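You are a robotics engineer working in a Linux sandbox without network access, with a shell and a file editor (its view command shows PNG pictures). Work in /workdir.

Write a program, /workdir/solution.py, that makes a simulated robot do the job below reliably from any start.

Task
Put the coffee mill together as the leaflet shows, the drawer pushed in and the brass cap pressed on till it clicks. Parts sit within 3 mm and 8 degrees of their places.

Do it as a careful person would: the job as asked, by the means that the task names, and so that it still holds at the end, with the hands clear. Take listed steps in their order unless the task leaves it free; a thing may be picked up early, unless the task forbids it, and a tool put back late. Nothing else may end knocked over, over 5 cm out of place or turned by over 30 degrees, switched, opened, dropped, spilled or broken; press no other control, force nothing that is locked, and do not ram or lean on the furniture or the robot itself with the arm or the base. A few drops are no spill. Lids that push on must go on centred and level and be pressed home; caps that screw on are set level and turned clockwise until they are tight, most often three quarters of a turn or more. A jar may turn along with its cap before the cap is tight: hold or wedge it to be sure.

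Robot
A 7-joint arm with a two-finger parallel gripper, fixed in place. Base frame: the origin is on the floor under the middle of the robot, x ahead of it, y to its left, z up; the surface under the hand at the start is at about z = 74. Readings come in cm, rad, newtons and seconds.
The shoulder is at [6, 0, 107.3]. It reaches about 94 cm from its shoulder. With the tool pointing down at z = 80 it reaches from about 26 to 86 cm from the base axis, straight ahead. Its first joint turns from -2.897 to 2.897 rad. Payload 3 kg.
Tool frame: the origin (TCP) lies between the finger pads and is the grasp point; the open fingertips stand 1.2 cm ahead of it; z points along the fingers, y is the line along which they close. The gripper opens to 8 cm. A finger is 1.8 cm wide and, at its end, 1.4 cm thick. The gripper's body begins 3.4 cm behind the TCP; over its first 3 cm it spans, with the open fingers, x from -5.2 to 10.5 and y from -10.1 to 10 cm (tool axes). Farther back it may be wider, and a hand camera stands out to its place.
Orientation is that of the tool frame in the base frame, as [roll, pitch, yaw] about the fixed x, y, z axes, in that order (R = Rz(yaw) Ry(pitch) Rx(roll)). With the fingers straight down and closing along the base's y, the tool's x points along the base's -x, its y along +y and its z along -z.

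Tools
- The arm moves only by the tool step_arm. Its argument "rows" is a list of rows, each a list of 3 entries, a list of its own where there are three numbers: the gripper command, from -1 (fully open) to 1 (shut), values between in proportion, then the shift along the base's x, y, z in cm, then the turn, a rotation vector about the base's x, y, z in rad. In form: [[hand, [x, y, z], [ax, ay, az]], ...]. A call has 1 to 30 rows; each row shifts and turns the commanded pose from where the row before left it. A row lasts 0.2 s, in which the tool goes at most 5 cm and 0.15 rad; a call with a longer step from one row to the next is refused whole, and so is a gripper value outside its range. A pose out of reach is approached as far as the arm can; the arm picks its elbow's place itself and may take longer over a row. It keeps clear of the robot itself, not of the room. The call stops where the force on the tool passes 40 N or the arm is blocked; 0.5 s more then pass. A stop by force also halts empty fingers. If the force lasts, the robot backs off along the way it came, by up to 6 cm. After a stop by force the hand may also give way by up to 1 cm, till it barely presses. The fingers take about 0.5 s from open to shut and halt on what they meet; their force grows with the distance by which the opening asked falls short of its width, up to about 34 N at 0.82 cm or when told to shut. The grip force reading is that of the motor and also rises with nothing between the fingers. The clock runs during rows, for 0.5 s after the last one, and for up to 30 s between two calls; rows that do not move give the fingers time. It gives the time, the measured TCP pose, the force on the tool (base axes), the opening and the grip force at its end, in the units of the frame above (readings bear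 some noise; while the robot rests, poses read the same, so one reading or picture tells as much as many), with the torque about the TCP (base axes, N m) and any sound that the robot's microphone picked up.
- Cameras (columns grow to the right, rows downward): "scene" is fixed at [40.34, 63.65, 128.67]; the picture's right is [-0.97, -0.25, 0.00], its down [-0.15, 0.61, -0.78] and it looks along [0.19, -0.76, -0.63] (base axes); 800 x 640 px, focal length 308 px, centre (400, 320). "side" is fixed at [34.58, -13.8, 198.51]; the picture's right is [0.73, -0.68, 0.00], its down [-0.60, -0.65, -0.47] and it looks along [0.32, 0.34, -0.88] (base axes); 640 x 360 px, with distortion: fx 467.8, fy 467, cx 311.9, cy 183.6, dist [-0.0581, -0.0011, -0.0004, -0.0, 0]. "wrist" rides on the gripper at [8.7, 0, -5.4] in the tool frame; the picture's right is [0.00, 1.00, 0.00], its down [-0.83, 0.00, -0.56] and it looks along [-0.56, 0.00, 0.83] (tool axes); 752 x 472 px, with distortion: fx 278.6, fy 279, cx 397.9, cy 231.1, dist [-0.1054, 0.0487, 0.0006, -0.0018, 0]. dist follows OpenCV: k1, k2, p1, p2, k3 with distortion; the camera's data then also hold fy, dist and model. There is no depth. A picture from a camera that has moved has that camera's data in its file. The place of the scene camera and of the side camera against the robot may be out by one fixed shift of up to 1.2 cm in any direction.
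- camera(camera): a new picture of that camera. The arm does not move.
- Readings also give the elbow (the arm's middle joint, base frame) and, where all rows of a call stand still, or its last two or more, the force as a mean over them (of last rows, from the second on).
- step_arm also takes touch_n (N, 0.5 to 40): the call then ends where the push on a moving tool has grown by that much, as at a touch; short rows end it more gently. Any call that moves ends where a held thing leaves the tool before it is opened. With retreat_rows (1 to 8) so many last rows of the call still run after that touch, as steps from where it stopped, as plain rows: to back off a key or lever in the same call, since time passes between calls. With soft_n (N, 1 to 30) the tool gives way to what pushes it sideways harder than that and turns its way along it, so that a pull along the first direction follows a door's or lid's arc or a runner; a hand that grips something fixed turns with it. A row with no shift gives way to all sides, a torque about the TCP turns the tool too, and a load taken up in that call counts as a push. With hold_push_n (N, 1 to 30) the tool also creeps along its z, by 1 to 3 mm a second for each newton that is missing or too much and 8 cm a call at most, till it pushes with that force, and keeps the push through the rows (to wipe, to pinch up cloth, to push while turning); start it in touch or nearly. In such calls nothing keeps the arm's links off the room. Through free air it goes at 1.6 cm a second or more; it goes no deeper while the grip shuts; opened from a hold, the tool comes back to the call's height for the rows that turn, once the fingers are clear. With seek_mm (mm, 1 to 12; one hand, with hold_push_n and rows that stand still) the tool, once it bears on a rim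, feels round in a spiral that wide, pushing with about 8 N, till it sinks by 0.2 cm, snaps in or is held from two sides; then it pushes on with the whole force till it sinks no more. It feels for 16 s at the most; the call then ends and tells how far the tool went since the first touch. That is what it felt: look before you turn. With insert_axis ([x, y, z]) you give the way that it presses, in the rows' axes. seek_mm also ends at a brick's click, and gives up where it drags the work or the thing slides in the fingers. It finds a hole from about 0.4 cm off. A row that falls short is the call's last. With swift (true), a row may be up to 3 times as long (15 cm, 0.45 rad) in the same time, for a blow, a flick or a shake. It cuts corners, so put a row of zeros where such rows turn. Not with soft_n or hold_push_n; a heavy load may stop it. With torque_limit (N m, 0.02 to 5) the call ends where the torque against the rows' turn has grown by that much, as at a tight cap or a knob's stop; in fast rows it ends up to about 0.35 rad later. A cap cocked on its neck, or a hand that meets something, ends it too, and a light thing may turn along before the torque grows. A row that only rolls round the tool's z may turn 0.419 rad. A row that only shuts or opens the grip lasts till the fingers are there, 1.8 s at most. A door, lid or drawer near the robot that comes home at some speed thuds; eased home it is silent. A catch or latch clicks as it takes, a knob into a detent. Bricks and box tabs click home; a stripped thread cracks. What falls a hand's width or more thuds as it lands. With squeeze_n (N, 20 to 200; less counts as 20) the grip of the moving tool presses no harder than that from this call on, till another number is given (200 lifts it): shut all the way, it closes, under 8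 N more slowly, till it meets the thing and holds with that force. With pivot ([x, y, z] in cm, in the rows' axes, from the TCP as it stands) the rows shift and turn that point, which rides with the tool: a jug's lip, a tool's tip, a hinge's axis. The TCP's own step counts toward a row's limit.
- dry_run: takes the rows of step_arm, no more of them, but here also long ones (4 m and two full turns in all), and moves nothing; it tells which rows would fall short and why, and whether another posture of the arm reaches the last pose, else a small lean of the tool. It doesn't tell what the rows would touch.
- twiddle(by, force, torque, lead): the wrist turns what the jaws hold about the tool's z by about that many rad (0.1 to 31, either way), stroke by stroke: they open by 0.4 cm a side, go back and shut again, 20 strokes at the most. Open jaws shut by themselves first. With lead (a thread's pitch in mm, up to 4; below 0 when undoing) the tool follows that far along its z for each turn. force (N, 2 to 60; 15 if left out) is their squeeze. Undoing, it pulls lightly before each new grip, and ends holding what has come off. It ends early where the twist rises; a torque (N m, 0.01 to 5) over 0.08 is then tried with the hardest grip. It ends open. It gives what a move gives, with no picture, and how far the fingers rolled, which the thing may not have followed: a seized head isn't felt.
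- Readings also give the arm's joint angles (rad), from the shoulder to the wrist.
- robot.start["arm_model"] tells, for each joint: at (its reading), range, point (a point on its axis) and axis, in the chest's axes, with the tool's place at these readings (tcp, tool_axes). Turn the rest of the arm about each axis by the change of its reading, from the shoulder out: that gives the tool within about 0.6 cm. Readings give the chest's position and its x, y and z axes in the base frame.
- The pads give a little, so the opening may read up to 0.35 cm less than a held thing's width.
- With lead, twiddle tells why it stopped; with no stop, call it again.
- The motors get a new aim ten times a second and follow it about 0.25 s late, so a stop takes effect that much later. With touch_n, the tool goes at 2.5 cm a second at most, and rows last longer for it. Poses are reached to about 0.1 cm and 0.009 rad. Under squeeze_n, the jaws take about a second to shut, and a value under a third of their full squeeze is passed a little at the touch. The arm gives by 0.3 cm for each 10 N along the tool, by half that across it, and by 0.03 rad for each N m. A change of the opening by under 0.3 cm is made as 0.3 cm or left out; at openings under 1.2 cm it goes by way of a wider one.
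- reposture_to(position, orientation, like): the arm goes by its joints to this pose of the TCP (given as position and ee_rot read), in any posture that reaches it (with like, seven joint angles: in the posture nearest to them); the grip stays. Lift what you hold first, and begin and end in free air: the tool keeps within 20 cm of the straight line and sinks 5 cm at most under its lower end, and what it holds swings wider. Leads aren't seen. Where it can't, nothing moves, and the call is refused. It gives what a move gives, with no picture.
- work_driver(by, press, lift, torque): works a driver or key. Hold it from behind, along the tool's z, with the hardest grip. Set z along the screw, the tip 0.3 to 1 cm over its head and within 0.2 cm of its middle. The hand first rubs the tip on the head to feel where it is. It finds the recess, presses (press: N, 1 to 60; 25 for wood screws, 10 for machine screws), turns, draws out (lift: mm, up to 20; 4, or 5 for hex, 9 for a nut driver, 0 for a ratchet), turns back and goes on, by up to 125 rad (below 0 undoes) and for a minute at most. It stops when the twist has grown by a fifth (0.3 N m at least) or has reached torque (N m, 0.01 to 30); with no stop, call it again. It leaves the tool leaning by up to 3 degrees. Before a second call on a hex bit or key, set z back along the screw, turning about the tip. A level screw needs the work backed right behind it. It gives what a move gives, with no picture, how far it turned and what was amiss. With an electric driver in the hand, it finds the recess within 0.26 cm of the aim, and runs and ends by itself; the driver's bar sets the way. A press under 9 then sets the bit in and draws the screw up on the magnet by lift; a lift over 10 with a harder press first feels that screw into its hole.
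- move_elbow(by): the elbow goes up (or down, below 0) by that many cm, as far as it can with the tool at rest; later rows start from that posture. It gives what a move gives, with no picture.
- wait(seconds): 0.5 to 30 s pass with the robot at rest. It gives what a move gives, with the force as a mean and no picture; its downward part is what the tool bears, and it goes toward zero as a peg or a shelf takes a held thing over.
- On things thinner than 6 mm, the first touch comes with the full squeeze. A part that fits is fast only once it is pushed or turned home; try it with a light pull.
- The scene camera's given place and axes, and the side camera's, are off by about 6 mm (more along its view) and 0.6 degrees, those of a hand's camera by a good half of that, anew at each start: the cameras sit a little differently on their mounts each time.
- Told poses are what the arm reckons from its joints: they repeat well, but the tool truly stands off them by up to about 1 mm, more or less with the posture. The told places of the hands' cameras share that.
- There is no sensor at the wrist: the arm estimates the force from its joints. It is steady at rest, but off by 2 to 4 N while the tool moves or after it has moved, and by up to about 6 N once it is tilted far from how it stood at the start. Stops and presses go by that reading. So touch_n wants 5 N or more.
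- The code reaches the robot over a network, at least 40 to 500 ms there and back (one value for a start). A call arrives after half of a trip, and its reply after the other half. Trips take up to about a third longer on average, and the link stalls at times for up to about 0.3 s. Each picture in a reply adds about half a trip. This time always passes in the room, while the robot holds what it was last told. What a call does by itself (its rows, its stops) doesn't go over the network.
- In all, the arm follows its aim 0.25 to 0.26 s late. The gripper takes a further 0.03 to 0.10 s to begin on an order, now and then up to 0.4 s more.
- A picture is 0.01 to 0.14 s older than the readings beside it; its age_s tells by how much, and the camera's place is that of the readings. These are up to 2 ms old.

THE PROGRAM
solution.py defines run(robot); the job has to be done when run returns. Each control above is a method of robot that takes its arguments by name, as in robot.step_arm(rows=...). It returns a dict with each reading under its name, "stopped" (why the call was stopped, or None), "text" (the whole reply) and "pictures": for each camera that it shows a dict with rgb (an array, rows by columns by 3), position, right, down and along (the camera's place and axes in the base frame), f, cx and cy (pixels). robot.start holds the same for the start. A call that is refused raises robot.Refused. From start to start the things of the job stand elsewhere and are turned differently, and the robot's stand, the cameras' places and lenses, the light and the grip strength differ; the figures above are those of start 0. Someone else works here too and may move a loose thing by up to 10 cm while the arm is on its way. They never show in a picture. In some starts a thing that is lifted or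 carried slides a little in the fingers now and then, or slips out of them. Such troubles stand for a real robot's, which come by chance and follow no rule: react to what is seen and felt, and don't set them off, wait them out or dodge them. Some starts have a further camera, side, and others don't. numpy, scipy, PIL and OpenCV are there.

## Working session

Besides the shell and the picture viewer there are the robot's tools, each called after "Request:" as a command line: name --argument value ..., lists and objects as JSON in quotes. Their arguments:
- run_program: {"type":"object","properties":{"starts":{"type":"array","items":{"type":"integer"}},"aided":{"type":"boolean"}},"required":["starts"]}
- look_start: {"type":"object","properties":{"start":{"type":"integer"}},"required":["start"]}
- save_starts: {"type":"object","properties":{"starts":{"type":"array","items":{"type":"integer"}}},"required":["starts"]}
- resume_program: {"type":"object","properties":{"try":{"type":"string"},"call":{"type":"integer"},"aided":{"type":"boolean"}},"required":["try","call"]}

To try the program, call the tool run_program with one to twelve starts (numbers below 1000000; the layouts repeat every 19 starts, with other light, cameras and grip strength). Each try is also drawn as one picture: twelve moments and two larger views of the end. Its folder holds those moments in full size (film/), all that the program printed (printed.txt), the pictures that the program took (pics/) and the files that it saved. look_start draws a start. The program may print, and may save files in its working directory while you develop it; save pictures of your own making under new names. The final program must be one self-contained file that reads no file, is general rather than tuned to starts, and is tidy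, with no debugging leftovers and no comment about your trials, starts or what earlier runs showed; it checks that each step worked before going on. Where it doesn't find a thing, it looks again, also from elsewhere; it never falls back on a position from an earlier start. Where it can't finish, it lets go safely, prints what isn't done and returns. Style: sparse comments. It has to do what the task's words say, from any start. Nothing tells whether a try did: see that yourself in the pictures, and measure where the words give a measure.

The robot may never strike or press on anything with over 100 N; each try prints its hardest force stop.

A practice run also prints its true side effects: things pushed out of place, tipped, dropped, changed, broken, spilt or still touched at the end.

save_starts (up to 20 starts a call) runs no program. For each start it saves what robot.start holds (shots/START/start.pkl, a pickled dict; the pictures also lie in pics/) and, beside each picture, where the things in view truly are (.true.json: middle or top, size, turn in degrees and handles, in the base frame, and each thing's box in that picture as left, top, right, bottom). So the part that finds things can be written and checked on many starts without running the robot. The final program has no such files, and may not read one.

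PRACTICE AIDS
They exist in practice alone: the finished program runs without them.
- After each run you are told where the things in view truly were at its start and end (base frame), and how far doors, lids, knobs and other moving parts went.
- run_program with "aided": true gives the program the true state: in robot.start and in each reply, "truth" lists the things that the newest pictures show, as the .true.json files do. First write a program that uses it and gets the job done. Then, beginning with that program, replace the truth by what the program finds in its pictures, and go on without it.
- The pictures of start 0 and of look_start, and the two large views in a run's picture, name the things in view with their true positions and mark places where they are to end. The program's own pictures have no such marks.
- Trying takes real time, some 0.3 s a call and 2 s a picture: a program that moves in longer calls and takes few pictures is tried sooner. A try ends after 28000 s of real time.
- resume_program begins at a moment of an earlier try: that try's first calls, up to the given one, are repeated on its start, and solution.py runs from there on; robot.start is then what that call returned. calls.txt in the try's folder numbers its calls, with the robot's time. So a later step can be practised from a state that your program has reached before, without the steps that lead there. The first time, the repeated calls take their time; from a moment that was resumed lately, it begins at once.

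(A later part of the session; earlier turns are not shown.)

```bash
cd /workdir && cat src/4_plan.py
```

```text
# The parts, and ways to handle them

@dataclass(eq=False)
class Part:
    name: str
    shape: Shape
    seat: np.ndarray    # its place, in the mill's frame
    entry: float        # how far above its seat it first meets the mill
    floor: float        # the fingertips stay above this height on it
    waist: float        # the middle of the pads stays above this one
    steady: float       # let go at up to this tilt, it rights itself
    round: bool = True

    def __str__(self):
        return self.name


@dataclass
class Grasp:
    approach: np.ndarray    # the tool's pose in the part's frame before the jaws close
    tool: np.ndarray        # the same after they have drawn the part into line
    opening: float
    width: float
    risk: float

    def at(self, pose):
        return pose @ self.approach


PARTS = drawer, ring, shaft, hopper, cover, collar, crank, cap = (
    Part("drawer", DRAWER, shift(-5.1, 0, 1), 0.0, 2.45, 2.0, 0.9, round=False),
    Part("ring burr", RING, shift(z=6.1), 1.5, 1.65, 1.3, 0.8),
    Part("burr shaft", SHAFT, shift(z=6.1), 2.6, 0.0, 7.87, 0.2),
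    Part("hopper", HOPPER, shift(z=7.6), 1.1, 2.8, 2.0, 0.6),
    Part("cover", COVER, shift(z=11.6), 5.5, 1.12, 0.5, 1.2),
    Part("collar", COLLAR, shift(z=13.7), 3.4, 0.17, 0.6, 1.0),
    Part("crank", CRANK, shift(z=14.9) @ turn(z=-QUARTER), 2.2, 0.13, 0.5, 0.4, round=False),
    Part("cap", CAP, shift(z=16.15), 0.95, 0.2, 0.8, 0.6),
)
KNOB = 6.8
DRAWER_RUN = 5.1
DRAWER_LANE = np.array([((-27, -3, 3), (-5, 3, 30)), ((-17.5, -6, 0), (-5, 6, 30)), ((-19, -10.5, 6), (-3, 10.5, 30))])

HAND = np.array([
    ((-2.0, -10.3, -5.5), (2.0, 10.3, -3.35)),
    ((-2.6, -10.3, -8.0), (2.6, 10.3, -5.5)),
    ((-3.2, -10.3, -13.0), (3.2, 10.3, -8.0)),
    ((-3.7, -9.0, -15.6), (3.7, 0.0, -11.0)),
    ((-5.25, -1.7, -8.4), (0.0, 1.7, -4.55)),
    ((0.0, -0.6, -10.2), (8.5, 0.6, -6.9)),
    ((7.3, -1.3, -8.4), (8.8, 1.3, -5.55)),
    ((8.8, -1.3, -8.4), (11.1, 1.3, -4.95)),
])
WRIST_RADIUS, FOREARM_RADIUS = 4.9, 6.5
CLEARANCE = 2.0
LEANS = np.radians([0, 8, -8, 16, -16, 23, -23, -30, 32, 42, 52])
YAWS = np.radians(np.arange(0, 360, 15))
EASY = 3.5


def hand_boxes(opening):
    half = opening / 2
    finger = np.array([((-0.9, half, -1.2), (0.9, half + 1.7, FINGERTIP)), ((-1.2, half, -3.4), (1.2, half + 2.8, -1.2))])
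    return np.r_[HAND, finger, np.sort(finger * [1, -1, 1], axis=1)]


def bounds(points):
    return np.array([[points.min(0), points.max(0)]])


def lowest(pose, boxes):
    return pose[2, 3] + (boxes * pose[2, :3]).min(1).sum(1).min()


def gap(boxes, points):
    if not len(points):
        return np.inf
    beyond = np.maximum(boxes[:, None, 0] - points, points - boxes[:, None, 1]).clip(0)
    return np.sqrt(np.square(beyond).sum(2).min())


def upright(pose):
    return tilt(pose) < 0.2


def alike(part, first, second, within):
    change, middle = inv(first) @ second, part.shape.middle
    return norm(apply(change, middle) - middle) < within and (tilt(change) if part.round else norm(rotvec(change))) < 0.14


def lean_of(tool):
    return tilt(tool @ pointing(0))


def lying(part, angle=0.0, pitch=0.0):
    """The part tipped by that angle, resting on the plane z = 0 with its middle over the origin."""
    tipped = turn(y=angle) if part.round else turn(y=pitch) @ turn(x=angle)
    x, y, _ = apply(tipped, part.shape.middle)
    return shift(-x, -y, -apply(tipped, part.shape.points)[:, 2].min()) @ tipped


def squared(part, pose):
    """The same pose, told the way that lying() does; a slight tilt is taken for none."""
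    axis = -pose[:3, 2] if part in (ring, collar) and pose[2, 2] < 0 else pose[:3, 2]
    if axis[2] > 0.99:
        attitude = turn(z=heading(pose[:3, 0]))
    else:
        attitude = turn(z=heading(axis)) @ turn(y=np.arctan2(norm(axis[:2]), axis[2])) if part.round else turn(*rotvec(pose))
    return shift(*apply(pose, part.shape.middle)) @ attitude @ shift(*-part.shape.middle)


def holds(part, pose, makeshift):
    """Where the part can be held: (x, floor, waist, whether it is round there, risk)."""
    found = [(2.8 * (part is drawer), part.floor, part.waist, part.round, 0.0)]
    if makeshift and part is drawer:
        found.append((6.5, part.floor, part.waist, False, 0.0))
    if makeshift and part is crank:
        found.append((KNOB, 1.4, part.waist, True, 0.0))
    if part is shaft and not upright(pose):
        found += [(0.0, -1.0, waist, True, 0.5 * abs(waist - 6.4) - 0.7) for waist in (0.6, 3.5, 5.0, 6.4, 9.2, 10.2)]
    return found


def manners(part, makeshift):
    """How far ahead of the hold, how much higher and with what lean the hand may close."""
    found = [(0.0, 0.0, lean) for lean in LEANS]
    if makeshift and part is not shaft:
        found += itertools.product((0.45, -0.45), [0.0], LEANS)
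    if makeshift and part in (drawer, collar, cap):
        found += itertools.product((0.0, 0.45, -0.45), [0.43 if part is collar else 0.6], np.radians(np.arange(-12, 17, 4)))
    return found


def closings(part, pose, is_round, makeshift):
    """The hand's yaws from which the jaws can line the part up: (yaw, the turn that takes, whether by its ends)."""
    limit = 0.2 if not makeshift else 1.1 if part is shaft else 0.55
    for yaw in heading(pose[:3, 2 if is_round and tilt(pose) > 0.01 else 0]) + YAWS:
        across = (inv(pose) @ turn(z=yaw))[:3, 1]
        by_ends = part is not shaft and abs(across[2]) > 0.7
        lining_up = swing(across, unit(across * ([0, 0, 1] if by_ends else [is_round, 1, 0]) + [0, 1e-6, 0]))
        if norm(lining_up) < limit:
            yield yaw, lining_up, by_ends


def grasps(part, pose, makeshift):
    """Ways to take the part where it lies. The makeshift ones do for moving it about, not for fitting it."""
    bottom, top = bounds(apply(pose, part.shape.points))[0, :, 2]
    for along, floor, waist, is_round, risk in holds(part, pose, makeshift):
        for yaw, lining_up, by_ends in closings(part, pose, is_round, makeshift):
            for ahead, higher, lean in manners(part, makeshift):
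                hand = pointing(yaw, lean)
                tips = apply(hand, [(-0.9, 0, FINGERTIP), (0.9, 0, FINGERTIP)])
                point = apply(pose, [along, 0, max(waist, floor + higher - (tips @ pose[:3, 2]).min())])
                point[2] = max(top - 0.9 if by_ends else point[2], bottom + 0.12 - tips[:, 2].min())
                approach = inv(pose) @ shift(*point + apply(turn(z=yaw), [ahead, 0, 0])) @ hand
                grasp = closed(part, approach, lining_up, risk + 2 * (abs(ahead) + higher + by_ends) + 4 * norm(lining_up))
                if grasp:
                    yield grasp
                if grasp and makeshift and is_round and 1.5 < grasp.width < 6 and norm(lining_up) < 0.1:
                    for aside in np.array([1, -1]) * (3.4 - grasp.width / 2):
                        yield Grasp(grasp.approach @ shift(y=aside), grasp.tool, 8.0, grasp.width, grasp.risk + 2)


def closed(part, approach, lining_up, risk):
    """The grasp that comes of closing the jaws there, if the part fits the hand."""
    def between(tool, reach):
        x, y, z = apply(inv(tool), part.shape.cloud).T
        return y[(abs(x) < reach) & (z < FINGERTIP)]

    tool = shift(*approach[:3, 3]) @ turn(*lining_up) @ shift(*-approach[:3, 3]) @ approach
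    if part.round and abs(tool[2, 1]) < 0.7:
        tool = turn(z=QUARTER - heading(tool[:, 1])) @ tool
        tool = turn(z=np.pi * (tool[0, 2] < -0.01)) @ tool
    local, gripped = apply(inv(tool), part.shape.cloud), between(tool, 0.9)
    if len(gripped) and gap(HAND[:1], local[local[:, 2] < -2]) > 0.1 and gap(HAND[1:], local[local[:, 2] < -4]) > 0.5:
        centring = shift(y=(gripped.min() + gripped.max()) / 2)
        span = max(np.ptp(gripped), 2 * abs(between(approach @ centring, 1.0)).max(initial=0))
        if span < 7:
            return Grasp(approach @ centring, tool @ centring, min(8.0, span + 1.6), np.ptp(gripped), risk)


class Bench:
    """What stands where, as far as the pictures have shown, and how the hand gets at it."""

    def __init__(self, arm, mill, leaflet, places):
        self.arm, self.mill, self.leaflet = arm, mill, leaflet
        self.places = [place for place in apply(inv(mill), places) if -25 < place[0] < 3 and 17 < norm(place) < 40]
        self.poses = {}
        self.fitted = []
        self.balked = []    # tool poses on the way to which the hand met something

    def things(self, *without):
        return [(MILL, self.mill), (LEAFLET, self.leaflet)] + [
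            (part.shape, pose) for part, pose in self.poses.items() if part not in without]

    def loose(self):
        return [part for part in self.poses if part not in self.fitted]

    def points(self, part):
        return apply(self.poses[part], part.shape.cloud)

    def cloud(self, *without):
        points = np.vstack([apply(pose, shape.cloud) for shape, pose in self.things(*without)])
        return points[np.unique((points / 0.5).round(), axis=0, return_index=True)[1]]

    def overlaps(self, part, pose):
        """Whether the part would reach well into something; the mill's socket and shaft do not count."""
        shape = part.shape
        points = np.vstack([apply(place, other.cloud) for other, place in self.things(part)])
        points = points[norm(points - apply(pose, shape.middle), axis=1) < shape.radius]
        points = apply(inv(pose), points[norm((points - self.mill[:3, 3])[:, :2], axis=1) > 2.1])
        nearest = KDTree(shape.skin).query(points, 4)[1]
        depths = ((shape.skin[nearest] - points[:, None]) * shape.skin_normals[nearest]).sum(2).min(1)
        return (depths > 0.3).sum() > 2

    def room(self, tool, boxes, cloud):
        """How far boxes on the tool and the forearm are from the points, and the hand from the table."""
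        local = apply(inv(tool), cloud)
        nearby = ((local > boxes.min((0, 1)) - 3) & (local < boxes.max((0, 1)) + 3)).all(1)
        gaps = [gap(boxes, local[nearby]), lowest(tool, HAND) - TABLE]
        elbow, wrist, _, _ = self.arm.posture(tool)
        bulge = 8 * unit(np.cross(tool[:3, 2], tool[:3, 3] - wrist))
        forearm = np.linspace([wrist - bulge, wrist, wrist + bulge], elbow, 8)[:5].reshape(-1, 3)
        neck = apply(tool, np.linspace((0, 0, -13), (0, 0, -27), 8))
        for axis, radius in ((neck, WRIST_RADIUS), (forearm, FOREARM_RADIUS)):
            high = cloud[cloud[:, 2] > axis[:, 2].min() - radius - 3]
            gaps += [gap(np.stack([axis, axis], 1), high) - radius, axis[:, 2].min() - radius - TABLE]
        return min(gaps)

    def above_table(self, tool, opening):
        return min(lowest(tool, HAND) - 0.45, lowest(tool, hand_boxes(opening))) > self.mill[2, 3]

    def leeway(self, tool, opening, cloud):
        """The room beside the hand, leaving out what lies under the fingertips."""
        boxes = hand_boxes(opening)
        return self.room(tool, boxes, cloud[cloud[:, 2] > lowest(tool, boxes)])

    def cost(self, tool, opening, cloud):
        strain = max(self.arm.strain(tool), self.arm.strain(shift(z=8) @ tool))
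        room = self.leeway(tool, opening, cloud) if strain < 1 else 0
        balks = sum(norm(tool - other) < 0.8 for other in self.balked)
        return 3 * strain**2 + 1.5 / min(room, 3) + lean_of(tool) + 3 * balks if room > 0.45 else np.inf

    def picks(self, part, cloud, makeshift):
        pose = self.poses[part]
        for grasp in grasps(part, pose, makeshift):
            cost = grasp.risk + self.cost(grasp.at(pose), grasp.opening, cloud)
            if cost < np.inf:
                yield cost, grasp

    def easy(self, part, cloud):
        return any(cost < EASY for cost, _ in self.picks(part, cloud, False))

    def plan(self, part, picks, targets):
        """The easiest way to take the part to one of the targets: (grasp, target), or None."""
        cloud = self.cloud(part)
        least, best, known = np.inf, None, {}
        for first, grasp in sorted(picks, key=lambda pick: pick[0]) if targets else []:
            if first + 0.5 > least or not self.above_table(targets[0] @ grasp.tool, grasp.width + 1.4):
                continue
            here = grasp.at(self.poses[part])
            yaw = self.arm.split(here)[-1]
            for target in targets:
                there = target @ grasp.tool
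                total = first + 0.1 * abs(yaw - self.arm.bearing(here[:3, 3])) + 0.25 * abs(self.arm.split(there)[-1] - yaw)
                if total + 0.5 + lean_of(there) < least:
                    key = tuple(there.round(2).flat)
                    if key not in known:
                        known[key] = self.cost(there, grasp.width + 1.2, cloud)
                    if total + known[key] < least:
                        least, best = total + known[key], (grasp, target)
        return best

    def seats(self, part):
        """The poses in which the part is let go at the mill."""
        if part is drawer:
            return [self.mill @ shift(-DRAWER_RUN) @ part.seat]
        return [self.mill @ part.seat @ turn(z=yaw) for yaw in (YAWS if part.round else [0])]

    def at_seat(self, part):
        return alike(part, self.mill @ part.seat, self.poses[part], 0.4)

    def short_of_seat(self, part):
        """Poses on the part's way into the mill."""
        out, run = (-self.mill[:3, 0], DRAWER_RUN + 3) if part is drawer else (UP, part.entry + 0.3)
        return [shift(*way * out) @ self.mill @ part.seat @ turn(z=yaw)
                for way in np.arange(0, run, 0.5) for yaw in (np.arange(-0.6, 0.7, 0.15) if part is crank else [0])]

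    def entered(self, part):
        return any(alike(part, pose, self.poses[part], 0.6) for pose in self.short_of_seat(part))

    def in_lane(self, points):
        return drawer not in self.fitted and gap(DRAWER_LANE, apply(inv(self.mill), points)) < 1.0

    def free_spots(self, part, near, angle=0.0):
        """Poses on the table near that pose, tipped by angle, with room around them."""
        cloud = self.cloud(part)
        footprint = bounds(apply(lying(part), np.r_[part.shape.points, part.shape.points + 20 * UP]))
        spots = []
        for place in self.places:
            pose = self.mill @ shift(*place) @ turn(*rotvec(part.seat))
            if not self.in_lane(apply(pose @ lying(part), part.shape.cloud)):
                room = gap(footprint, apply(inv(pose), cloud))
                way = norm((pose - near)[:2, 3]) + norm(place)
                spots += [(way - 6 * min(room, 7), pose)] * int(room > 2.5)
        spots.sort(key=lambda spot: spot[0])
        yaws = YAWS[::2] if part.round or angle else [0]
        return [pose @ turn(z=yaw) @ lying(part, angle) for _, pose in spots[:5] for yaw in yaws]

    def set_aside(self, part):
        """A plan that takes the part into the open and, if one grasp can, stands it upright."""
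        pose, cloud = self.poses[part], self.cloud(part)
        picks = list(self.picks(part, cloud, makeshift=not (upright(pose) and self.easy(part, cloud))))
        endings = [(angle, 0) for angle in np.linspace(0, part.steady, 4)]
        endings += [(part.steady, height) for height in (1, 2, 3) if part is cover]
        endings += [(QUARTER, 0), (1.9, 0), (tilt(pose), 0)]
        for angle, height in endings:
            if picks and angle <= tilt(pose):
                spots = self.free_spots(part, pose, angle if part.round or pose[2, 1] > 0 else -angle)
                plan = self.plan(part, picks, [shift(z=height) @ spot for spot in spots])
                if plan:
                    return plan

    def resting_place(self, part, held):
        """Where to set down the part that the hand holds in that way."""
        cloud, now = self.cloud(), self.arm.pose
        tools = [shift(*spot[:2, 3]) @ level for spot in self.free_spots(part, now)
                 for level in [twist([0, 0, 0, *share * swing((now @ held)[:3, 2], UP)]) @ turn(*rotvec(now))
                               for share in (1, 0.5, 0)]]
        tools = [shift(z=self.mill[2, 3] - apply(tool @ held, part.shape.points)[:, 2].min()) @ tool for tool in tools]
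        return min(tools, key=lambda tool: self.cost(tool, self.arm.opening + 1.2, cloud) + 5 * tilt(tool @ held)) @ held

    def blockers(self, part):
        """Loose parts that keep the hand from this one."""
        def away(other):
            return gap(bounds(self.points(part)), self.points(other))

        near = sorted((other for other in self.loose() if other is not part and away(other) < 13), key=away)
        for count in range(1, len(near) + 1):
            if any(self.picks(part, self.cloud(part, *near[:count]), True)):
                return near[:count][::-1]
        return []

    def next_move(self, part):
        """What to take next so as to get the part fitted: (part, grasp, target, whether that fits it)."""
        built = np.vstack([self.cloud(*PARTS)] + [apply(self.mill @ each.seat, each.shape.cloud) for each in PARTS])
        hindering = [other for other in self.loose()
                     if other is not part and (self.in_lane(self.points(other)) or not self.easy(other, built))]
        for wanted in hindering + [part]:
            if wanted is part and upright(self.poses[part]):
                plan = self.plan(part, self.picks(part, self.cloud(part), False), self.seats(part))
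                if plan:
                    return part, *plan, True
            plan = self.set_aside(wanted)
            if plan:
                return wanted, *plan, False
            for blocker in self.blockers(wanted):
                plan = self.set_aside(blocker)
                if plan:
                    return blocker, *plan, False
        raise Failed(f"the hand cannot get at the {part}")

    def lifted(self, tool, boxes, cloud):
        while self.room(tool, boxes, cloud) < CLEARANCE or lowest(tool, boxes) < TABLE + CLEARANCE:
            tool = shift(z=1.0) @ tool
        return tool

    def route(self, goal, boxes, level):
        """Tool poses that lead up, across at level or as much higher as is needed, and down toward the goal."""
        start, cloud = self.arm.pose, self.cloud()
        level = max(level, min(start[2, 3], goal[2, 3]))
        way = [shift(z=level - tool[2, 3]) @ tool for tool in [start] + self.arm.path(start, goal, step=2.5)]
        lifts = maximum_filter([self.lifted(tool, boxes, cloud)[2, 3] - level for tool in way], 3)
        lifts = np.minimum(np.maximum.accumulate(lifts), np.maximum.accumulate(lifts[::-1])[::-1])
        return [shift(z=lift) @ tool for lift, tool in zip(lifts, way)] + [self.lifted(goal, boxes, cloud)]

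    def go(self, goal, load=None):
        """Takes the tool to the goal, the last bit by touch; load is the points of what it holds, in its frame."""
        boxes, level = hand_boxes(self.arm.opening), TABLE + 15
        if load is not None:
            boxes, level = np.r_[boxes, bounds(load)], TABLE
        route = self.route(goal, boxes, level)
        if not self.arm.travel(*route):
            raise Failed("the arm was stopped on its way")
        return route[-1] is goal or self.arm.move(goal, step=0.5, touch_n=10)

    def viewpoint(self, point, height, yaw):
        """A free pose within reach from which the hand's camera sees the point."""
        tool = shift(*point[:2], TABLE + height) @ pointing(self.arm.bearing(point) + yaw)
        return self.lifted(self.arm.within_reach(tool), hand_boxes(8), self.cloud())
```

```bash
cd /workdir && cat src/5_scout.py
```

```text
# Finding things

SEARCH_ORDER = cover, drawer, hopper, ring, crank, collar, cap, shaft
SURE, DOUBTFUL = 0.3, 0.1
RESTS = {shaft: (0, 94.7), cover: (0, 180), cap: (0, 90, 180)}
WIGGLES = corners(np.arange(-0.5, 0.6, 0.25), np.arange(-0.5, 0.6, 0.25), (-0.5, -0.25, 0, 0.3))
# Where a part may land on the mill: x, z, half depth and half width of its sill, socket, top and cover.
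LEDGES = (-7.5, 1.0, 1, 6), (0, 6.8, 1, 1), (0, 7.58, 5, 5), (0, 12.4, 2.5, 2.5)
SWEEP = (-18, 22), (4, 24), (-14, 0), (4, -24), (-18, -22)


def attitudes(part):
    """Ways in which a part may stand, lie or lean."""
    if part.round:
        return [turn(z=yaw) @ lying(part, angle) for angle in np.linspace(0, np.pi, 13)
                for yaw in np.linspace(0, 2 * np.pi, int(1 + 24 * np.sin(angle)), endpoint=False)]
    tips = [(roll, 0) for roll in YAWS[::2]] + [(roll, pitch) for roll in (0, QUARTER, -QUARTER) for pitch in (-0.8, -0.4, 0.4, 0.8)]
    return [turn(z=yaw) @ lying(part, *tip) for tip in tips for yaw in YAWS]


def recognise_mill(view):
    guesses = [shift(*place) @ turn(z=yaw) for _, place in mill_candidates(view)[:1] for yaw in np.arange(0, 6.28, 0.1)]
    guesses.sort(key=lambda pose: -agreement(MILL, pose, [view], within=2.5))
    fitted = [fit(MILL, pose, [view], (1, 1, 0.3, 0, 0, 0.1), reach=0.6)[0] for pose in guesses[:6]]
    return best_of((agreement(MILL, pose, [view]), pose) for pose in fitted)


class Scout:
    """Takes the pictures that make the bench's map and keep it true."""

    def __init__(self, arm):
        self.arm, self.mount = arm, np.eye(4)
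        self.to_tool = inv(camera_pose(arm.robot.start["pictures"]["wrist"])) @ arm.pose
        mill, views = self.survey(*self.find_mill())
        self.area = apply(mill, grid(np.arange(-40, 30, 0.5), np.arange(-54, 54, 0.5)))
        self.bare = apply(mill, grid(np.arange(-28, 15, 1.5), np.arange(-44, 44, 1.5)).reshape(-1, 3))
        for view in views:
            view.balance(self.bare, [(MILL, mill)])
        leaflet = find_leaflet(mill, views)
        x, y, _ = np.moveaxis(apply(inv(leaflet), self.area), -1, 0)
        self.top = table_top(self.area, views, [(MILL, mill), (LEAFLET, leaflet)]) & ((x < 1) | (abs(y) > 24))
        self.bench = Bench(arm, mill, leaflet, self.area[2::6, ::6][self.top[2::6, ::6]])
        doubts = {}
        for part in SEARCH_ORDER:
            score, pose = self.on_table(part, views)
            if score > SURE:
                self.bench.poses[part] = pose
            else:
                doubts[part] = pose if score > DOUBTFUL else mill
        for part, guess in doubts.items():
            self.find(part, apply(guess, part.shape.middle))

    def picture(self):
        picture = self.arm.robot.camera(camera="wrist")["pictures"]["wrist"]
        return View(picture, self.mount, camera_pose(picture) @ self.to_tool, self.arm.opening)

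    def look(self):
        view = self.picture()
        view.balance(self.bare, self.bench.things())
        return view

    def look_from(self, point, height, yaw):
        self.bench.go(self.bench.viewpoint(point, height, yaw))
        self.arm.open(8)
        return self.look()

    def find_mill(self):
        arm = self.arm
        hints = [arm.bearing(place) for _, place in mill_candidates(View(arm.robot.start["pictures"]["scene"]))]
        for bearing in hints[:1] + [0, 0.9, -0.9, 1.8, -1.8]:
            arm.face(bearing)
            for _, place in mill_candidates(self.picture())[:2]:
                arm.travel(arm.within_reach(shift(*place + 30 * UP) @ pointing(arm.bearing(place))))
                view = self.picture()
                score, mill = recognise_mill(view)
                if score > 0.55:
                    return shift(z=TABLE - mill[2, 3]) @ mill, view
        raise Failed("the mill's body was not found")

    def survey(self, mill, first):
        """Views from all round give both the mill's pose and the camera's mounting."""
        arm, views = self.arm, [first]
        over = shift(*mill[:3, 3]) @ turn(z=arm.bearing(mill[:3, 3]))
        round_it = (-1.4, 4, 26), (-1.4, -2, 16), (0, -2, 15), (1.5, -2, 16), (1.5, 4, 26), (2.95, 0, 22)
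        stands = [over @ turn(z=yaw) @ shift(ahead, 0, height) @ pointing(0) for yaw, ahead, height in round_it]
        stands += [arm.within_reach(mill @ shift(-12, side, 26) @ pointing(0)) for side in (24, -24)]
        for stand in stands:
            arm.travel(stand)
            views.append(self.picture())
        for reach in (0.7, 0.2):
            mill, correction = fit(MILL, mill, views, (1, 1, 0.03, 0, 0, 0.1) + (0.4,) * 3 + (0.01,) * 3, reach=reach)
            self.mount = self.mount @ correction
            for view in views:
                view.pose = view.told @ self.mount
        return mill, views

    def rating(self, part, pose, views):
        """On the mill colour counts for little, since metal mirrors the wood."""
        sight = part.shape, pose, views, self.bench.things(part)
        colour = colouring(*sight)
        if apply(pose, part.shape.points)[:, 2].min() > TABLE + 0.7 and norm((pose - self.bench.mill)[:2, 3]) < 14:
            colour = min(0.6, 6 * colour)
        return colour * agreement(*sight)

    def likeliest(self, part, guesses, views, spread):
        """Fits the part from each guess and gives the best that is possible: (rating, pose)."""
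        others = self.bench.things(part)
        fits = [fit(part.shape, guess, views, spread, others, reach)[0] for guess in guesses for reach in (0.8, 0.3)]
        return best_of((self.rating(part, pose, views) * exposure(part.shape, pose, views, others), squared(part, pose))
                       for pose in fits if not self.bench.overlaps(part, pose))

    def on_table(self, part, views, degrees=0):
        on_end = part.round and degrees % 180 == 0
        poses = [turn(z=yaw) @ lying(part, np.radians(degrees)) for yaw in ([0] if on_end else YAWS)]
        guesses = by_colour(part.shape, poses, self.area, self.top, views, self.bench.things(part))
        return self.likeliest(part, leading(guesses, 8 + len(poses) // 4), views, ON_TABLE)

    def fallen(self, part, views):
        bench, poses, others = self.bench, attitudes(part), self.bench.things(part)

        def sifted(guesses, count):
            possible = [guess for guess in leading(guesses, 15 * count) if not bench.overlaps(part, shift(z=0.3) @ guess)]
            return leading((by_edges(part.shape, guess, WIGGLES, views, others) for guess in possible), count)

        guesses = sifted(by_colour(part.shape, poses, self.area, self.top, views, others), 12)
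        for x, z, depth, width in LEDGES:
            middle = shift(*apply(bench.mill, [x, 0, z]))
            offsets = corners(np.arange(-depth, depth + 0.1, CELL), np.arange(-width, width + 0.1, CELL), [0]) @ bench.mill[:3, :3].T
            guesses += sifted((by_edges(part.shape, middle @ pose, offsets, views, []) for pose in poses), 3)
        return self.likeliest(part, guesses, views, ANYHOW)

    def on_mill(self, part, views, starts):
        spread = (0.2, 0.2, 0.1) + ((0, 0, 0) if part.round else (0.02, 0.02, 0.1))
        pose = best_fit(part.shape, starts, views, spread, self.bench.things(part))[1]
        return self.rating(part, pose, views), pose

    def anywhere(self, part, views):
        """The part's likeliest pose, be it standing, fallen or on the mill: (rating, pose)."""
        bench = self.bench
        usual = [self.on_table(part, views, degrees) for degrees in RESTS.get(part, [0])]
        odd = [self.fallen(part, views)]
        if part is PARTS[len(bench.fitted)]:
            usual.append(self.on_mill(part, views, [bench.mill @ part.seat]))
            odd.append(self.on_mill(part, views, bench.short_of_seat(part)))
        return best_of(usual + [(0.85 * score, pose) for score, pose in odd])

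    def find(self, part, near):
        """Looks for a part round a place, then all over the table, and makes sure of it from close by."""
        bench = self.bench
        around = [(near, 20, yaw) for yaw in (-0.9, 0.3, 1.5)]
        all_over = [(apply(bench.mill, [x, y, 0]), 26, 0) for x, y in SWEEP]
        behind_mill = [(apply(bench.mill, [9, 0, 0]), 22, yaw) for yaw in (-1.4, 1.5)]
        bench.poses.setdefault(part, bench.mill @ part.seat)
        for stands in (around, all_over + behind_mill):
            score, pose = self.anywhere(part, [self.look_from(*stand) for stand in stands])
            if score > DOUBTFUL:
                bench.poses[part] = pose
                middle = apply(pose, part.shape.middle)
                views = [self.look_from(middle, middle[2] - TABLE + 12, yaw) for yaw in (2.2, 0.5, -1.2)]
                score, pose = self.anywhere(part, views)
                if score > SURE:
                    bench.poses[part] = pose
                    return True
        del bench.poses[part]
        return False

    def locate(self, part, views, rise=0.0):
        """Refines a loose part's pose: (agreement, pose)."""
        pose = self.bench.poses[part]
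        spread = (0.4, 0.4, rise, 0, 0, 0 if part.round and upright(pose) else 0.1)
        return best_fit(part.shape, [pose], views, spread, self.bench.things(part))

    def check_loose(self, view, wanted):
        """Finds again what is not where the view should show it; True if the map was right."""
        bench, before = self.bench, dict(self.bench.poses)
        shown = [part for part in bench.loose() if part is wanted or (
            norm(before[part][:3, 3] - view.eye) < 32
            and view.sees(bench.points(part)[::5], bench.things(part)).mean() > 0.8)]
        located = {part: self.locate(part, [view]) for part in shown}
        for part, (score, pose) in located.items():
            if score > 0.55:
                bench.poses[part] = pose
            elif not self.find(part, apply(before[part], part.shape.middle)):
                return False
        return all(alike(part, before[part], bench.poses[part], 0.8) for part in shown)

    def locate_mill(self, view, held=()):
        """The told poses shift a little with the posture, so the mill is measured anew in each."""
        bench = self.bench
        mill = fit(MILL, bench.mill, [view], (0.1, 0.1, 0.05, 0, 0, 0.002), bench.things()[2:] + list(held), 0.2)[0]
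        drift, bench.mill = mill @ inv(bench.mill), mill
        for part in bench.fitted:
            bench.poses[part] = drift @ bench.poses[part]
        return drift

    def locate_shaft(self, views, held=()):
        """The shaft has some play; a single view tells it only across the line of sight."""
        bench = self.bench
        if shaft in bench.fitted:
            pose = bench.poses[shaft]
            sight = shift(*pose[:3, 3]) @ turn(z=heading(pose[:3, 3] - views[0].eye))
            spread = (0.1 * (len(views) > 1), 0.1, 0, 0, 0, 0)
            starts = [pose, bench.mill @ shaft.seat][:len(views)]
            bench.poses[shaft] = best_fit(SHAFT, starts, views, spread, bench.things(shaft) + list(held), sight)[1]

    def examine_mill(self, point):
        """Two views at right angles of a point on the mill."""
        yaw = self.arm.split(self.arm.pose)[-1] - self.arm.bearing(self.arm.pose[:3, 3])
        first = self.look_from(point, 20, yaw)
        self.locate_mill(first)
        second = self.look_from(point, 20, yaw + (QUARTER if yaw < 0.3 else -QUARTER))
        first.pose = self.locate_mill(second) @ first.pose
        return [first, second]

    def inspect(self, part):
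        """Enters in the map where a part that was left on the mill really is."""
        bench = self.bench
        bench.poses[part] = seat = bench.mill @ part.seat
        views = self.examine_mill(seat[:3, 3])
        score, bench.poses[part] = self.on_mill(part, views, [bench.mill @ part.seat])
        if score < SURE:
            self.find(part, seat[:3, 3])
        elif part is not cap:
            self.locate_shaft(views)
```

```bash
cd /workdir && cat src/6_job.py
```

```text
# The job

ATTEMPTS = 12
TOUCH = 6.0
SLACK = 0.35
NUDGES = [(0, 0)] + [(radius * np.cos(angle), radius * np.sin(angle))
                     for radius, count in ((0.09, 4), (0.18, 8)) for angle in np.arange(count) * 2 * np.pi / count]


class Job:
    def __init__(self, arm):
        self.arm = arm
        self.scout = Scout(arm)
        self.bench = self.scout.bench
        self.in_hand, self.held = None, np.eye(4)    # the part last taken, and its pose in the tool's frame

    def assemble(self):
        for part in PARTS:
            self.install(part)
            self.bench.fitted.append(part)
            print(f"The {part} is in place.")

    def install(self, part):
        bench = self.bench
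        for _ in range(ATTEMPTS):
            if part not in bench.poses and not self.scout.find(part, bench.mill[:3, 3]):
                raise Failed(f"the {part} was not found")
            if bench.at_seat(part) and (part is not cap or self.arm.clicked):
                return
            if part is cap and bench.at_seat(cap):
                self.press_cap()
            elif part is drawer and bench.entered(drawer):
                self.push_drawer()
            else:
                self.handle(*bench.next_move(part))
        raise Failed(f"the {part} did not go home")

    def handle(self, part, grasp, target, fits):
        try:
            if not self.pick(part, grasp):
                return
            if not fits:
                self.put_down(part, target)
            elif part is drawer:
                self.enter_drawer()
            else:
                self.stack(part, inv(self.bench.mill) @ target)
        except Dropped:
            print(f"The {part} slipped out of the fingers.")
            self.arm.open(0)
            self.scout.find(part, self.arm.pose[:3, 3])

    def pick(self, part, grasp):
        arm, bench, scout = self.arm, self.bench, self.scout
        above = shift(z=8) @ grasp.at(bench.poses[part])
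        bench.go(above)
        arm.open(grasp.opening)
        view = scout.look()
        if not scout.check_loose(view, part):
            return False
        if norm(arm.pose - above) > 1:
            bench.go(above)
            arm.open(grasp.opening)
        tool = grasp.at(bench.poses[part])
        if arm.move(tool, step=0.5, touch_n=8):
            pose = scout.locate(part, [view, scout.picture()], 0.1)[1]
            if alike(part, pose, bench.poses[part], 0.5):
                arm.settle(grasp.at(pose))
                arm.holding = arm.shut(grasp.width)
        else:
            bench.balked.append(tool)
        if not arm.holding:
            arm.open(grasp.opening)
            arm.move(shift(z=8) @ arm.pose, step=1.5)
            scout.find(part, tool[:3, 3])
            return False
        self.in_hand, self.held = part, inv(arm.pose) @ grasp.at(pose) @ inv(grasp.tool)
        self.held[1, 3] -= (self.held @ grasp.tool)[1, 3]
        del bench.poses[part]
        arm.clicked = False
        return True

    def follow(self, part):
        """Takes a view to see whether the part has slid in the fingers."""
        view = self.scout.look()
        self.held = inv(view.tool) @ track(part.shape, view.tool @ self.held, view, self.bench.things())
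        return view

    def carry(self, part, pose):
        self.bench.go(pose @ inv(self.held), apply(self.held, part.shape.points))

    def aim(self, part):
        self.arm.rest()
        view = self.follow(part)
        held = [(part.shape, view.tool @ self.held)]
        self.scout.locate_mill(view, held)
        self.scout.locate_shaft([view], held)

    def left(self, target, way=-UP):
        return (target - self.arm.pose @ self.held)[:3, 3] @ way

    def release(self, part, away=4 * UP):
        self.bench.poses[part] = self.arm.pose @ self.held
        self.arm.open(self.arm.opening + 1.4)
        self.arm.move(shift(*away) @ self.arm.pose, step=1.0)

    def put_down(self, part, target):
        self.carry(part, shift(z=1.5) @ target)
        self.follow(part)
        self.arm.move(shift(z=0.6) @ target @ inv(self.held), step=0.5)
        self.arm.move(shift(z=-0.3) @ target @ inv(self.held), step=0.12, touch_n=TOUCH)
        across = self.arm.pose[:3, 1]
        self.release(part, 4 * (UP - across[2] * across))
        self.bench.poses[part] = target
        if tilt(target) > 0.05:
            self.scout.find(part, apply(target, part.shape.middle))

    def put_back(self, part):
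        self.put_down(part, self.bench.resting_place(part, self.held))

    def insert(self, part, target, way, run, slack):
        """Slides the part along way to within slack of the target, trying to the sides where it catches."""
        arm, bench = self.arm, self.bench
        across = np.array([np.cross(arm.pose[:3, 1], way), arm.pose[:3, 1]])
        for nudge in NUDGES:
            aim = shift(*nudge @ across) @ target @ inv(self.held)
            if bench.leeway(shift(*-0.25 * way) @ aim, arm.opening, bench.cloud()) < 0.1:
                break
            arm.settle(shift(*-run * way) @ aim)
            arm.move(shift(*0.25 * way) @ aim, step=0.12, touch_n=TOUCH)
            self.follow(part)
            if self.left(target, way) < slack:
                return True
            run = self.left(target, way) + 0.25
        return False

    def enter_drawer(self):
        arm, bench = self.arm, self.bench
        before = shift(-11.2, 0, 1.0) @ drawer.seat
        self.carry(drawer, bench.mill @ before)
        self.aim(drawer)
        inward = bench.mill[:3, 0]
        if not self.insert(drawer, bench.mill @ shift(-DRAWER_RUN, 0, 0.2) @ drawer.seat, inward, 9.3 - DRAWER_RUN, 0.6):
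            arm.move(shift(*self.left(bench.mill @ before, inward) * inward) @ arm.pose, step=0.5)
            return self.put_back(drawer)
        arm.move(shift(z=-0.2) @ arm.pose, step=0.1, touch_n=TOUCH)
        self.release(drawer, 5 * UP - inward)

    def push_drawer(self):
        arm, bench = self.arm, self.bench
        home = bench.mill @ shift(-8.55, 0, 3.2) @ pointing(0, -0.25)
        inward = bench.mill[:3, 0]
        out = (bench.mill @ drawer.seat - bench.poses[drawer])[:3, 3] @ inward
        arm.open(0.4)
        if bench.go(shift(*-(out + 1.5) * inward) @ home):
            for force in (10, 20, 30):
                if (home - arm.pose)[:3, 3] @ inward > 0.2:
                    arm.move(shift(*0.6 * inward) @ home, step=0.25, touch_n=force)
            arm.move(shift(*-inward) @ arm.pose, step=0.5)
        self.scout.inspect(drawer)

    def on_shaft(self, pose):
        return shift(*(self.bench.poses[shaft] - pose)[:2, 3]) @ pose

    def stack(self, part, seat):
        """Lowers the part onto the mill; seat is its pose there, in the mill's frame."""
        arm, bench, scout = self.arm, self.bench, self.scout
        self.carry(part, shift(z=part.entry + 1.2) @ bench.mill @ seat)
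        self.aim(part)
        target = self.on_shaft(bench.mill @ seat) if part in (crank, cap) else bench.mill @ seat
        if self.insert(part, target, -UP, part.entry + 0.3, 1.6 if part is crank else SLACK) and part is crank:
            self.engage_crank(target)
        if self.left(target) < SLACK:
            self.release(part)
            scout.inspect(part)
        else:
            arm.move(shift(z=part.entry + 1.2 - self.left(target)) @ arm.pose, step=0.4)
            self.put_back(part)
            scout.locate_shaft(scout.examine_mill(bench.mill[:3, 3]))

    def turn_crank(self, target, angle):
        """Turns the crank about the target's axis to that angle from it, under a light push."""
        now = inv(target) @ self.arm.pose @ self.held
        sweep = np.linspace(heading(now[:, 0]), angle, 6)[1:]
        self.arm.move(*(target @ shift(z=now[2, 3]) @ turn(z=each) @ inv(self.held) for each in sweep),
                      spin=0.05, hold_push_n=5, insert_axis=[0, 0, -1])

    def engage_crank(self, target):
        for angle in (0.6, -0.6, 0.6, -0.6):
            if self.left(target) > SLACK:
                self.turn_crank(target, angle)
        # Going past the mark and back leaves the shaft's flats centred in the hub.
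        for angle in (-0.4, 0.2, 0):
            self.turn_crank(self.bench.mill @ crank.seat, angle)

    def press_cap(self):
        arm, bench = self.arm, self.bench
        press = shift(*apply(bench.poses[cap], [0, 0, 1.82 + FINGERTIP])) @ pointing(arm.split(arm.pose)[-1])
        bench.go(shift(z=1.5) @ press)
        arm.open(0)
        arm.settle(shift(z=0.4) @ press)
        for force in (14, 22, 32):
            if not arm.clicked:
                arm.move(shift(z=-2) @ press, step=0.1, touch_n=force)
        arm.move(shift(z=2) @ press, step=1.0)
        arm.open(8)
        self.scout.inspect(cap)

    def withdraw(self):
        """Sets down what the hand still holds and takes the hand clear."""
        arm = self.arm
        with suppress(Failed, Dropped):
            if arm.holding:
                self.put_back(self.in_hand)
        with suppress(Dropped):
            if arm.holding:
                arm.move(shift(z=TABLE + FINGERTIP - arm.pose[2, 3]) @ arm.pose, step=0.3, touch_n=TOUCH)
        arm.open(arm.opening + 1.4)
        arm.move(shift(z=max(0, TABLE + 32 - arm.pose[2, 3])) @ arm.pose, step=2.0)


def run(robot):
    job = None
    try:
        job = Job(Arm(robot))
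        job.assemble()
        print("The coffee mill is put together.")
    except Exception as trouble:
        undone = PARTS[len(job.bench.fitted):] if job else PARTS
        print(f"Stopped, because {trouble}. Not fitted: {', '.join(map(str, undone))}.")
    if job:
        job.withdraw()
```

```bash
cd /workdir && cat mk.sh mki.sh inj.py dev.py tfind.py vfind.py t6.py mkfind.py summ.py; ls runs | tail -30
```

```text
cd /workdir; cat src/*.py "$@" dev.py > solution.py; python -c "import solution"
# mki.sh "1,2,0,2,2,2,2,2" seed
cd /workdir; printf "\n_DROPS = ($1)\n_SEED = $2\n" > /tmp/cfg.py; sh mk.sh /tmp/cfg.py inj.py


# ---- development: let go of parts on the way, to practise the recovery ----
_left = dict(zip(PARTS, _DROPS)); _rng = None
_rows0, _carry0 = Arm._rows, Job.carry
def _carry(self, part, pose):
    global _rng
    _rng = _rng or np.random.default_rng(int(self.arm.robot.start['pictures']['scene']['rgb'].sum()) + _SEED)
    self.arm._drop = _rng.choice([1, 2, 2, 3, 3, 4, 5, 6, 8, 11]) if _left[part] > 0 and part is PARTS[len(self.bench.fitted)] and upright(self.arm.pose @ self.held) else None
    try:
        return _carry0(self, part, pose)
    except Dropped:
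        _left[part] -= 1; raise
    finally:
        self.arm._drop = None
def _rows(self, rows, **o):
    k = getattr(self, '_drop', None)
    if k is not None:
        if k < len(rows):
            g = float(np.clip(1 - (self.opening + 1.5) / 4, -1, 1))
            self.reading = self.robot.step_arm(rows=rows[:k] + [[g, r[1], r[2]] for r in rows[k:k + 2]], **o)
            self.holding = False; self.grip = g
            raise Dropped
        self._drop -= len(rows)
    return _rows0(self, rows, **o)
Arm._rows, Job.carry = _rows, _carry


# ---- development wrapper ----
import pickle as _pickle, time as _time, sys as _sys, traceback as _tb
import warnings as _w; _w.filterwarnings('ignore', 'Gimbal')
class _Rec:
    def __init__(s, robot):
        s._r = robot; s.Refused = robot.Refused; s.start = robot.start; s.log = [('start', {}, s._pack(robot.start), '')]
    def _pack(s, r):
        r = dict(r); r['pictures'] = {k: dict(p, rgb=cv2.imencode('.png', p['rgb'])[1]) for k, p in r.get('pictures', {}).items()}
        return r
    def __getattr__(s, name):
        def call(**kw):
            r = getattr(s._r, name)(**kw)
            f = _sys._getframe(1); where = []
            while f and f.f_code.co_name != 'run':
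                where.append(f.f_code.co_name); f = f.f_back
            s.log.append((name, kw, s._pack(r), '<'.join(where)))
            return r
        return call
_run = run
def _note(*a):
    _rec.log.append(('note', a, {}, ''))
def note(*a): _out('   ~' + ' '.join(_fmt(x) for x in a))
def _fmt(x):
    if isinstance(x, Part): return x.name
    if isinstance(x, View): return 'V'
    if isinstance(x, Shape): return 'S'
    if isinstance(x, Grasp): return _fmt(x.tool) + ' w%.2f o%.1f r%.1f' % (x.width, x.opening, x.risk)
    if isinstance(x, list) and (len(x) > 4 or x and isinstance(x[0], np.ndarray)): return '..'
    if isinstance(x, np.ndarray) and x.shape == (4, 4):
        return '[%.2f %.2f %.2f|%.1f %.1f %.1f]' % (*x[:3, 3], *Rotation.from_matrix(x[:3, :3]).as_euler('xyz', True))
    if isinstance(x, (tuple, list, np.ndarray)): return '(' + ' '.join(_fmt(y) for y in x) + ')'
    if isinstance(x, (float, np.floating)): return '%.2f' % x
    return str(x)
_lines = []
def _out(t): _lines.append(t)
_print = print
def print(*a): _out('>> ' + ' '.join(map(str, a)))
def _ncalls(): return sum(e[0] != 'note' for e in _rec.log) - 1
def _trace(cls, *names):
    for name in names:
        if not hasattr(cls, name): continue
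        def make(name, f):
            def g(self, *a, **k):
                n0 = _ncalls(); h0 = getattr(self, 'held', None)
                try:
                    r = f(self, *a, **k)
                except Exception as e:
                    _out(f'#{n0}-{_ncalls()} {name}{_fmt(a)} RAISED {e!r}'); raise
                b = getattr(self, 'bench', None); sc = getattr(self, 'scout', self)
                extra = ' left %.2f' % self.left(*a[1:3]) if name == 'insert' else ' left %.2f' % self.left(a[0]) if name == 'engage_crank' else ' held ' + _fmt(self.held) if name in ('pick', 'follow') else ' mill ' + _fmt(b.mill) if name == 'locate_mill' else ' rel ' + _fmt(inv(b.mill @ shaft.seat) @ b.poses[shaft]) if name == 'locate_shaft' and shaft in b.fitted else ' rel ' + _fmt(inv(b.mill @ a[0].seat) @ r[1]) + ' agr %.2f col %.2f' % (agreement(a[0].shape, r[1], a[1], b.things(a[0])), colouring(a[0].shape, r[1], a[1], b.things(a[0]))) if name == 'on_mill' else ''
                if name == 'follow': extra += ' moved %.2f' % norm(apply(self.held - h0, a[0].shape.skin[:50]), axis=1).max()
                if name == 'find' and r: T = b.poses[a[0]]; extra += ' at %.1f,%.1f,%.1f/%.0f' % (*apply(inv(b.mill) @ T, a[0].shape.middle), np.degrees(tilt(T)))
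                _out(f'#{n0}-{_ncalls()} {name}{_fmt(a)} -> {_fmt(r)}{extra}')
                if b is not None and hasattr(b, 'poses'):
                    _note(name, str(a[0]) if a and isinstance(a[0], Part) else '', dict(mill=b.mill, leaflet=b.leaflet, mount=sc.mount, held=getattr(self, 'held', None), poses={p.name: T for p, T in b.poses.items()}, fitted=[p.name for p in b.fitted]))
                return r
            return g
        setattr(cls, name, make(name, getattr(cls, name)))
_trace(Scout, 'find_mill', 'on_table', 'fallen', 'on_mill', 'find', 'locate', 'locate_mill', 'locate_shaft', 'inspect')
_trace(Bench, 'next_move')
_trace(Job, 'pick', 'follow', 'insert', 'put_down', 'engage_crank', 'press_cap', 'assemble', 'put_back', 'push_drawer')
def run(robot):
    global _rec
    _rec = _Rec(robot); t = _time.process_time()
    try:
        _run(_rec)
    except Exception:
        print(_tb.format_exc())
    finally:
        print('cpu %.0f' % (_time.process_time() - t))
        open('trace.txt', 'w').write('\n'.join(_lines) + '\n')
        _print(' | '.join(l[3:][:60].replace(' is in place.', '').replace(' slipped out of the fingers.', '!').replace('The ', '') for l in _lines if l.startswith('>> '))[-400:])
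        _pickle.dump(_rec.log, open('log.pkl', 'wb'))
from lib import *
import time
def case(f):
    part,st,pics,tr=pickle.load(open(f,'rb'));M=st['mill']
    sc=Scout.__new__(Scout);sc.area=apply(M,grid(np.arange(-40,30,.5),np.arange(-54,54,.5)));sc.bare=apply(M,grid(np.arange(-28,15,1.5),np.arange(-44,44,1.5)).reshape(-1,3))
    x,y,_=np.moveaxis(apply(inv(st['leaflet']),sc.area),-1,0);sc.top=((x<1)|(abs(y)>24))&(apply(inv(M),sc.area)[...,0]>-26)
    b=sc.bench=Bench(None,M,st['leaflet'],sc.area[2::6,::6][sc.top[2::6,::6]]);b.poses={PN[k]:T for k,T in st['poses'].items()};b.fitted=[PN[k] for k in st['fitted']]
    V=[]
    for p,tool,op in pics:
        v=View(dict(p,rgb=cv2.imdecode(p['rgb'],1)),st['mount'],tool,op);v.balance(sc.bare,b.things());V.append(v)
    return sc,PN[part],V,tr
def err(part,T,tr):
    if T is None: return '-'
    if not tr: return '?/%3d'%np.degrees(tilt(T))
    return '%4.1f/%3d'%(norm(apply(T,part.shape.middle)-tr[-1]['centre']),np.degrees(tilt(T)))
if __name__=='__main__':
  for pat in sys.argv[1:]:
    for f in sorted(glob.glob(f'v/finds/{pat}*')):
        sc,part,V,tr=case(f);t=time.time();R=[sc.on_table(part,V,d) for d in RESTS.get(part,[0])];a,A=best_of(R);t1=time.time();b,B=sc.fallen(part,V);o=sc.bench.things(part)
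        print(f[8:-4],part.name[:6],len(V),len(tr),'true z%.1f t%s'%(tr[-1]['centre'][2]-74,tr[-1].get('tilt',0)) if tr else '','| rest',*['%.2f'%r[0] for r in R],err(part,A,tr),'| fallen %.2f'%b,err(part,B,tr),'agr %.2f'%(agreement(part.shape,B,V,o) if B is not None else 0),'%.0f+%.0fs'%(t1-t,time.time()-t1),flush=True)
from tfind import *
rows=[]
for f in sys.argv[1:]:
    sc,part,V,tr=case(glob.glob(f'v/finds/{f}*')[0]);b,B=sc.fallen(part,V)
    ims=[draw(v,[(part.shape,B)],col=(0,0,255)) for v in V[:3]]
    for im,v in zip(ims,V):
        if tr: cv2.circle(im,tuple(v.project(np.array([tr[-1]['centre']]))[0].astype(int).tolist()),3,(0,255,0),-1)
    rows.append(cv2.resize(np.hstack(ims),None,fx=.7,fy=.7,interpolation=cv2.INTER_AREA))
cv2.imwrite('v/a.png',np.vstack(rows))
from lib import *
class R: pass
def bench_of(run,k=-1):
    log=load(run);r=R();r.start=log[0][2];arm=Arm(r)
    st=[k for n,k,r,w in log if n=='note'][k][2]
    b=Bench(arm,st['mill'],st['leaflet'],apply(st['mill'],grid(np.arange(-39,30,3.),np.arange(-54,54,3.)).reshape(-1,3)));b.poses={PN[k]:T for k,T in st['poses'].items()};b.fitted=[PN[k] for k in st['fitted']]
    return b
if __name__=='__main__':
    b=bench_of('019_start0');print(inv(b.mill)@b.leaflet)
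    for p in b.poses: print(p,(inv(b.mill)@b.poses[p])[:3,3],b.can_take(p,b.cloud(p)),min(b.cost(t,jaw_opening(p),b.cloud(p)) for t in list(grasps(p,b.poses[p],True))[::1]) if p in(ring,shaft) else '')
    print(b.blockers(ring),len(b.free_spots(shaft,b.poses[shaft])),b.plan(shaft,b.free_spots(shaft,b.poses[shaft]),True))
    c=b.cloud(ring,shaft)
    for t in grasps(ring,b.poses[ring],True):
        bx=hand_boxes(jaw_opening(ring));r=b.room(t,bx,c[c[:,2]>lowest(t,bx)])
        if r>0: print(np.degrees([heading(-t[:,0]),lean_of(t)]).round(),round(r,2),b.arm.strain(t),b.cost(t,5.6,c))
"""collect the view sets of every find into v/finds/"""
from lib import *
os.makedirs('v/finds',exist_ok=True)
TN={next(p.name for p in PARTS if p.shape is s):n for n,s in SH.items()}
for pat in sys.argv[1:]:
  for d in sorted(glob.glob(f'runs/{pat}*')):
    run=d[5:];log=pickle.load(open(d+'/log.pkl','rb'));i=-1;pics=[];last=None;sets=[];survey=[];tt=None
    for n,k,r,w in log:
        if n=='note':
            if k[0] in('on_table','on_mill','anywhere','search') and pics: sets.append((i,k[1],k[2],pics));pics=[]
            continue
        i+=1
        if 'position' in r: last=r
        if 'wrist' in r.get('pictures',{}):
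            p=r['pictures']['wrist'];T=shift(*last['position']);T[:3,:3]=Rotation.from_euler('xyz',last['ee_rot']).as_matrix()
            if tt is None: tt=inv(camera_pose(p))@T
            e=(p,camera_pose(p)@tt,last['opening'],r.get('truth'))
            if 'look_from<find' in w: pics.append(e)
            elif 'survey' in w: survey.append(e)
    for j,(i,part,st,pics) in enumerate(sets):
        tr=[t for e in pics for t in e[3] or [] if t['name']==TN[part]]
        pickle.dump((part,st,[e[:3] for e in pics],tr),open(f'v/finds/{run}_{i:04d}.pkl','wb'))
    print(run,len(sets))
import sys,re,glob
for pat in sys.argv[1:]:
  for d in sorted(glob.glob(f'/workdir/runs/{pat}*'),key=lambda d:int(d.split('start')[-1])):
    out=[];n='';part=''
    for l in open(d+'/trace.txt'):
        m=re.match(r'#(\d+)-(\d+) (\w+)\((.*)',l)
        if m:
            prev=n
            a,b,n,rest=int(m[1]),int(m[2]),m[3],m[4]
            if n=='next_move' and 'RAISED' not in l:
                part=rest.split('-> (')[1].split(' [')[0].replace('burr ','').replace(' burr','');out.append('| '+(part if 'True)' in l[-8:] else '('+part+')'))
            if 'RAISED' in l: out.append(f'{n}!{l.split("RAISED ")[1].strip()}@{b}')
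            elif n=='insert': out.append(f'i{b-a}:{rest.split(" ")[-1]}')
            elif n=='find': out.append(f'FIND({rest.split(" (")[0][:10]} {l.split()[-1]})@{a}')
            elif n=='pick' and '-> False' in l: out.append(f'MISS@{b}')
            elif n=='engage_crank': out.append(f'e{b-a}:{rest.split(" ")[-1]}')
            elif n=='on_mill' and prev not in('on_table','on_mill','fallen'): out.append('r'+rest.split('-> (')[1].split()[0][1:])
            elif n=='press_cap': out.append('press')
            elif n=='follow' and float(l.split()[-1])>0.15: out.append(f'SLID{l.split()[-1]}@{b}')
    print(d.split('/')[-1],' '.join(out))
023_start4
023_start8
024_start0
024_start10
024_start17
024_start2
024_start4
024_start8
025_start0
025_start10
025_start12
025_start13
025_start16
025_start4
025_start5
025_start6
026_start1
026_start11
026_start14
026_start15
026_start18
026_start3
026_start7
026_start9
027_start11
027_start13
027_start16
027_start2
027_start5
027_start7
```

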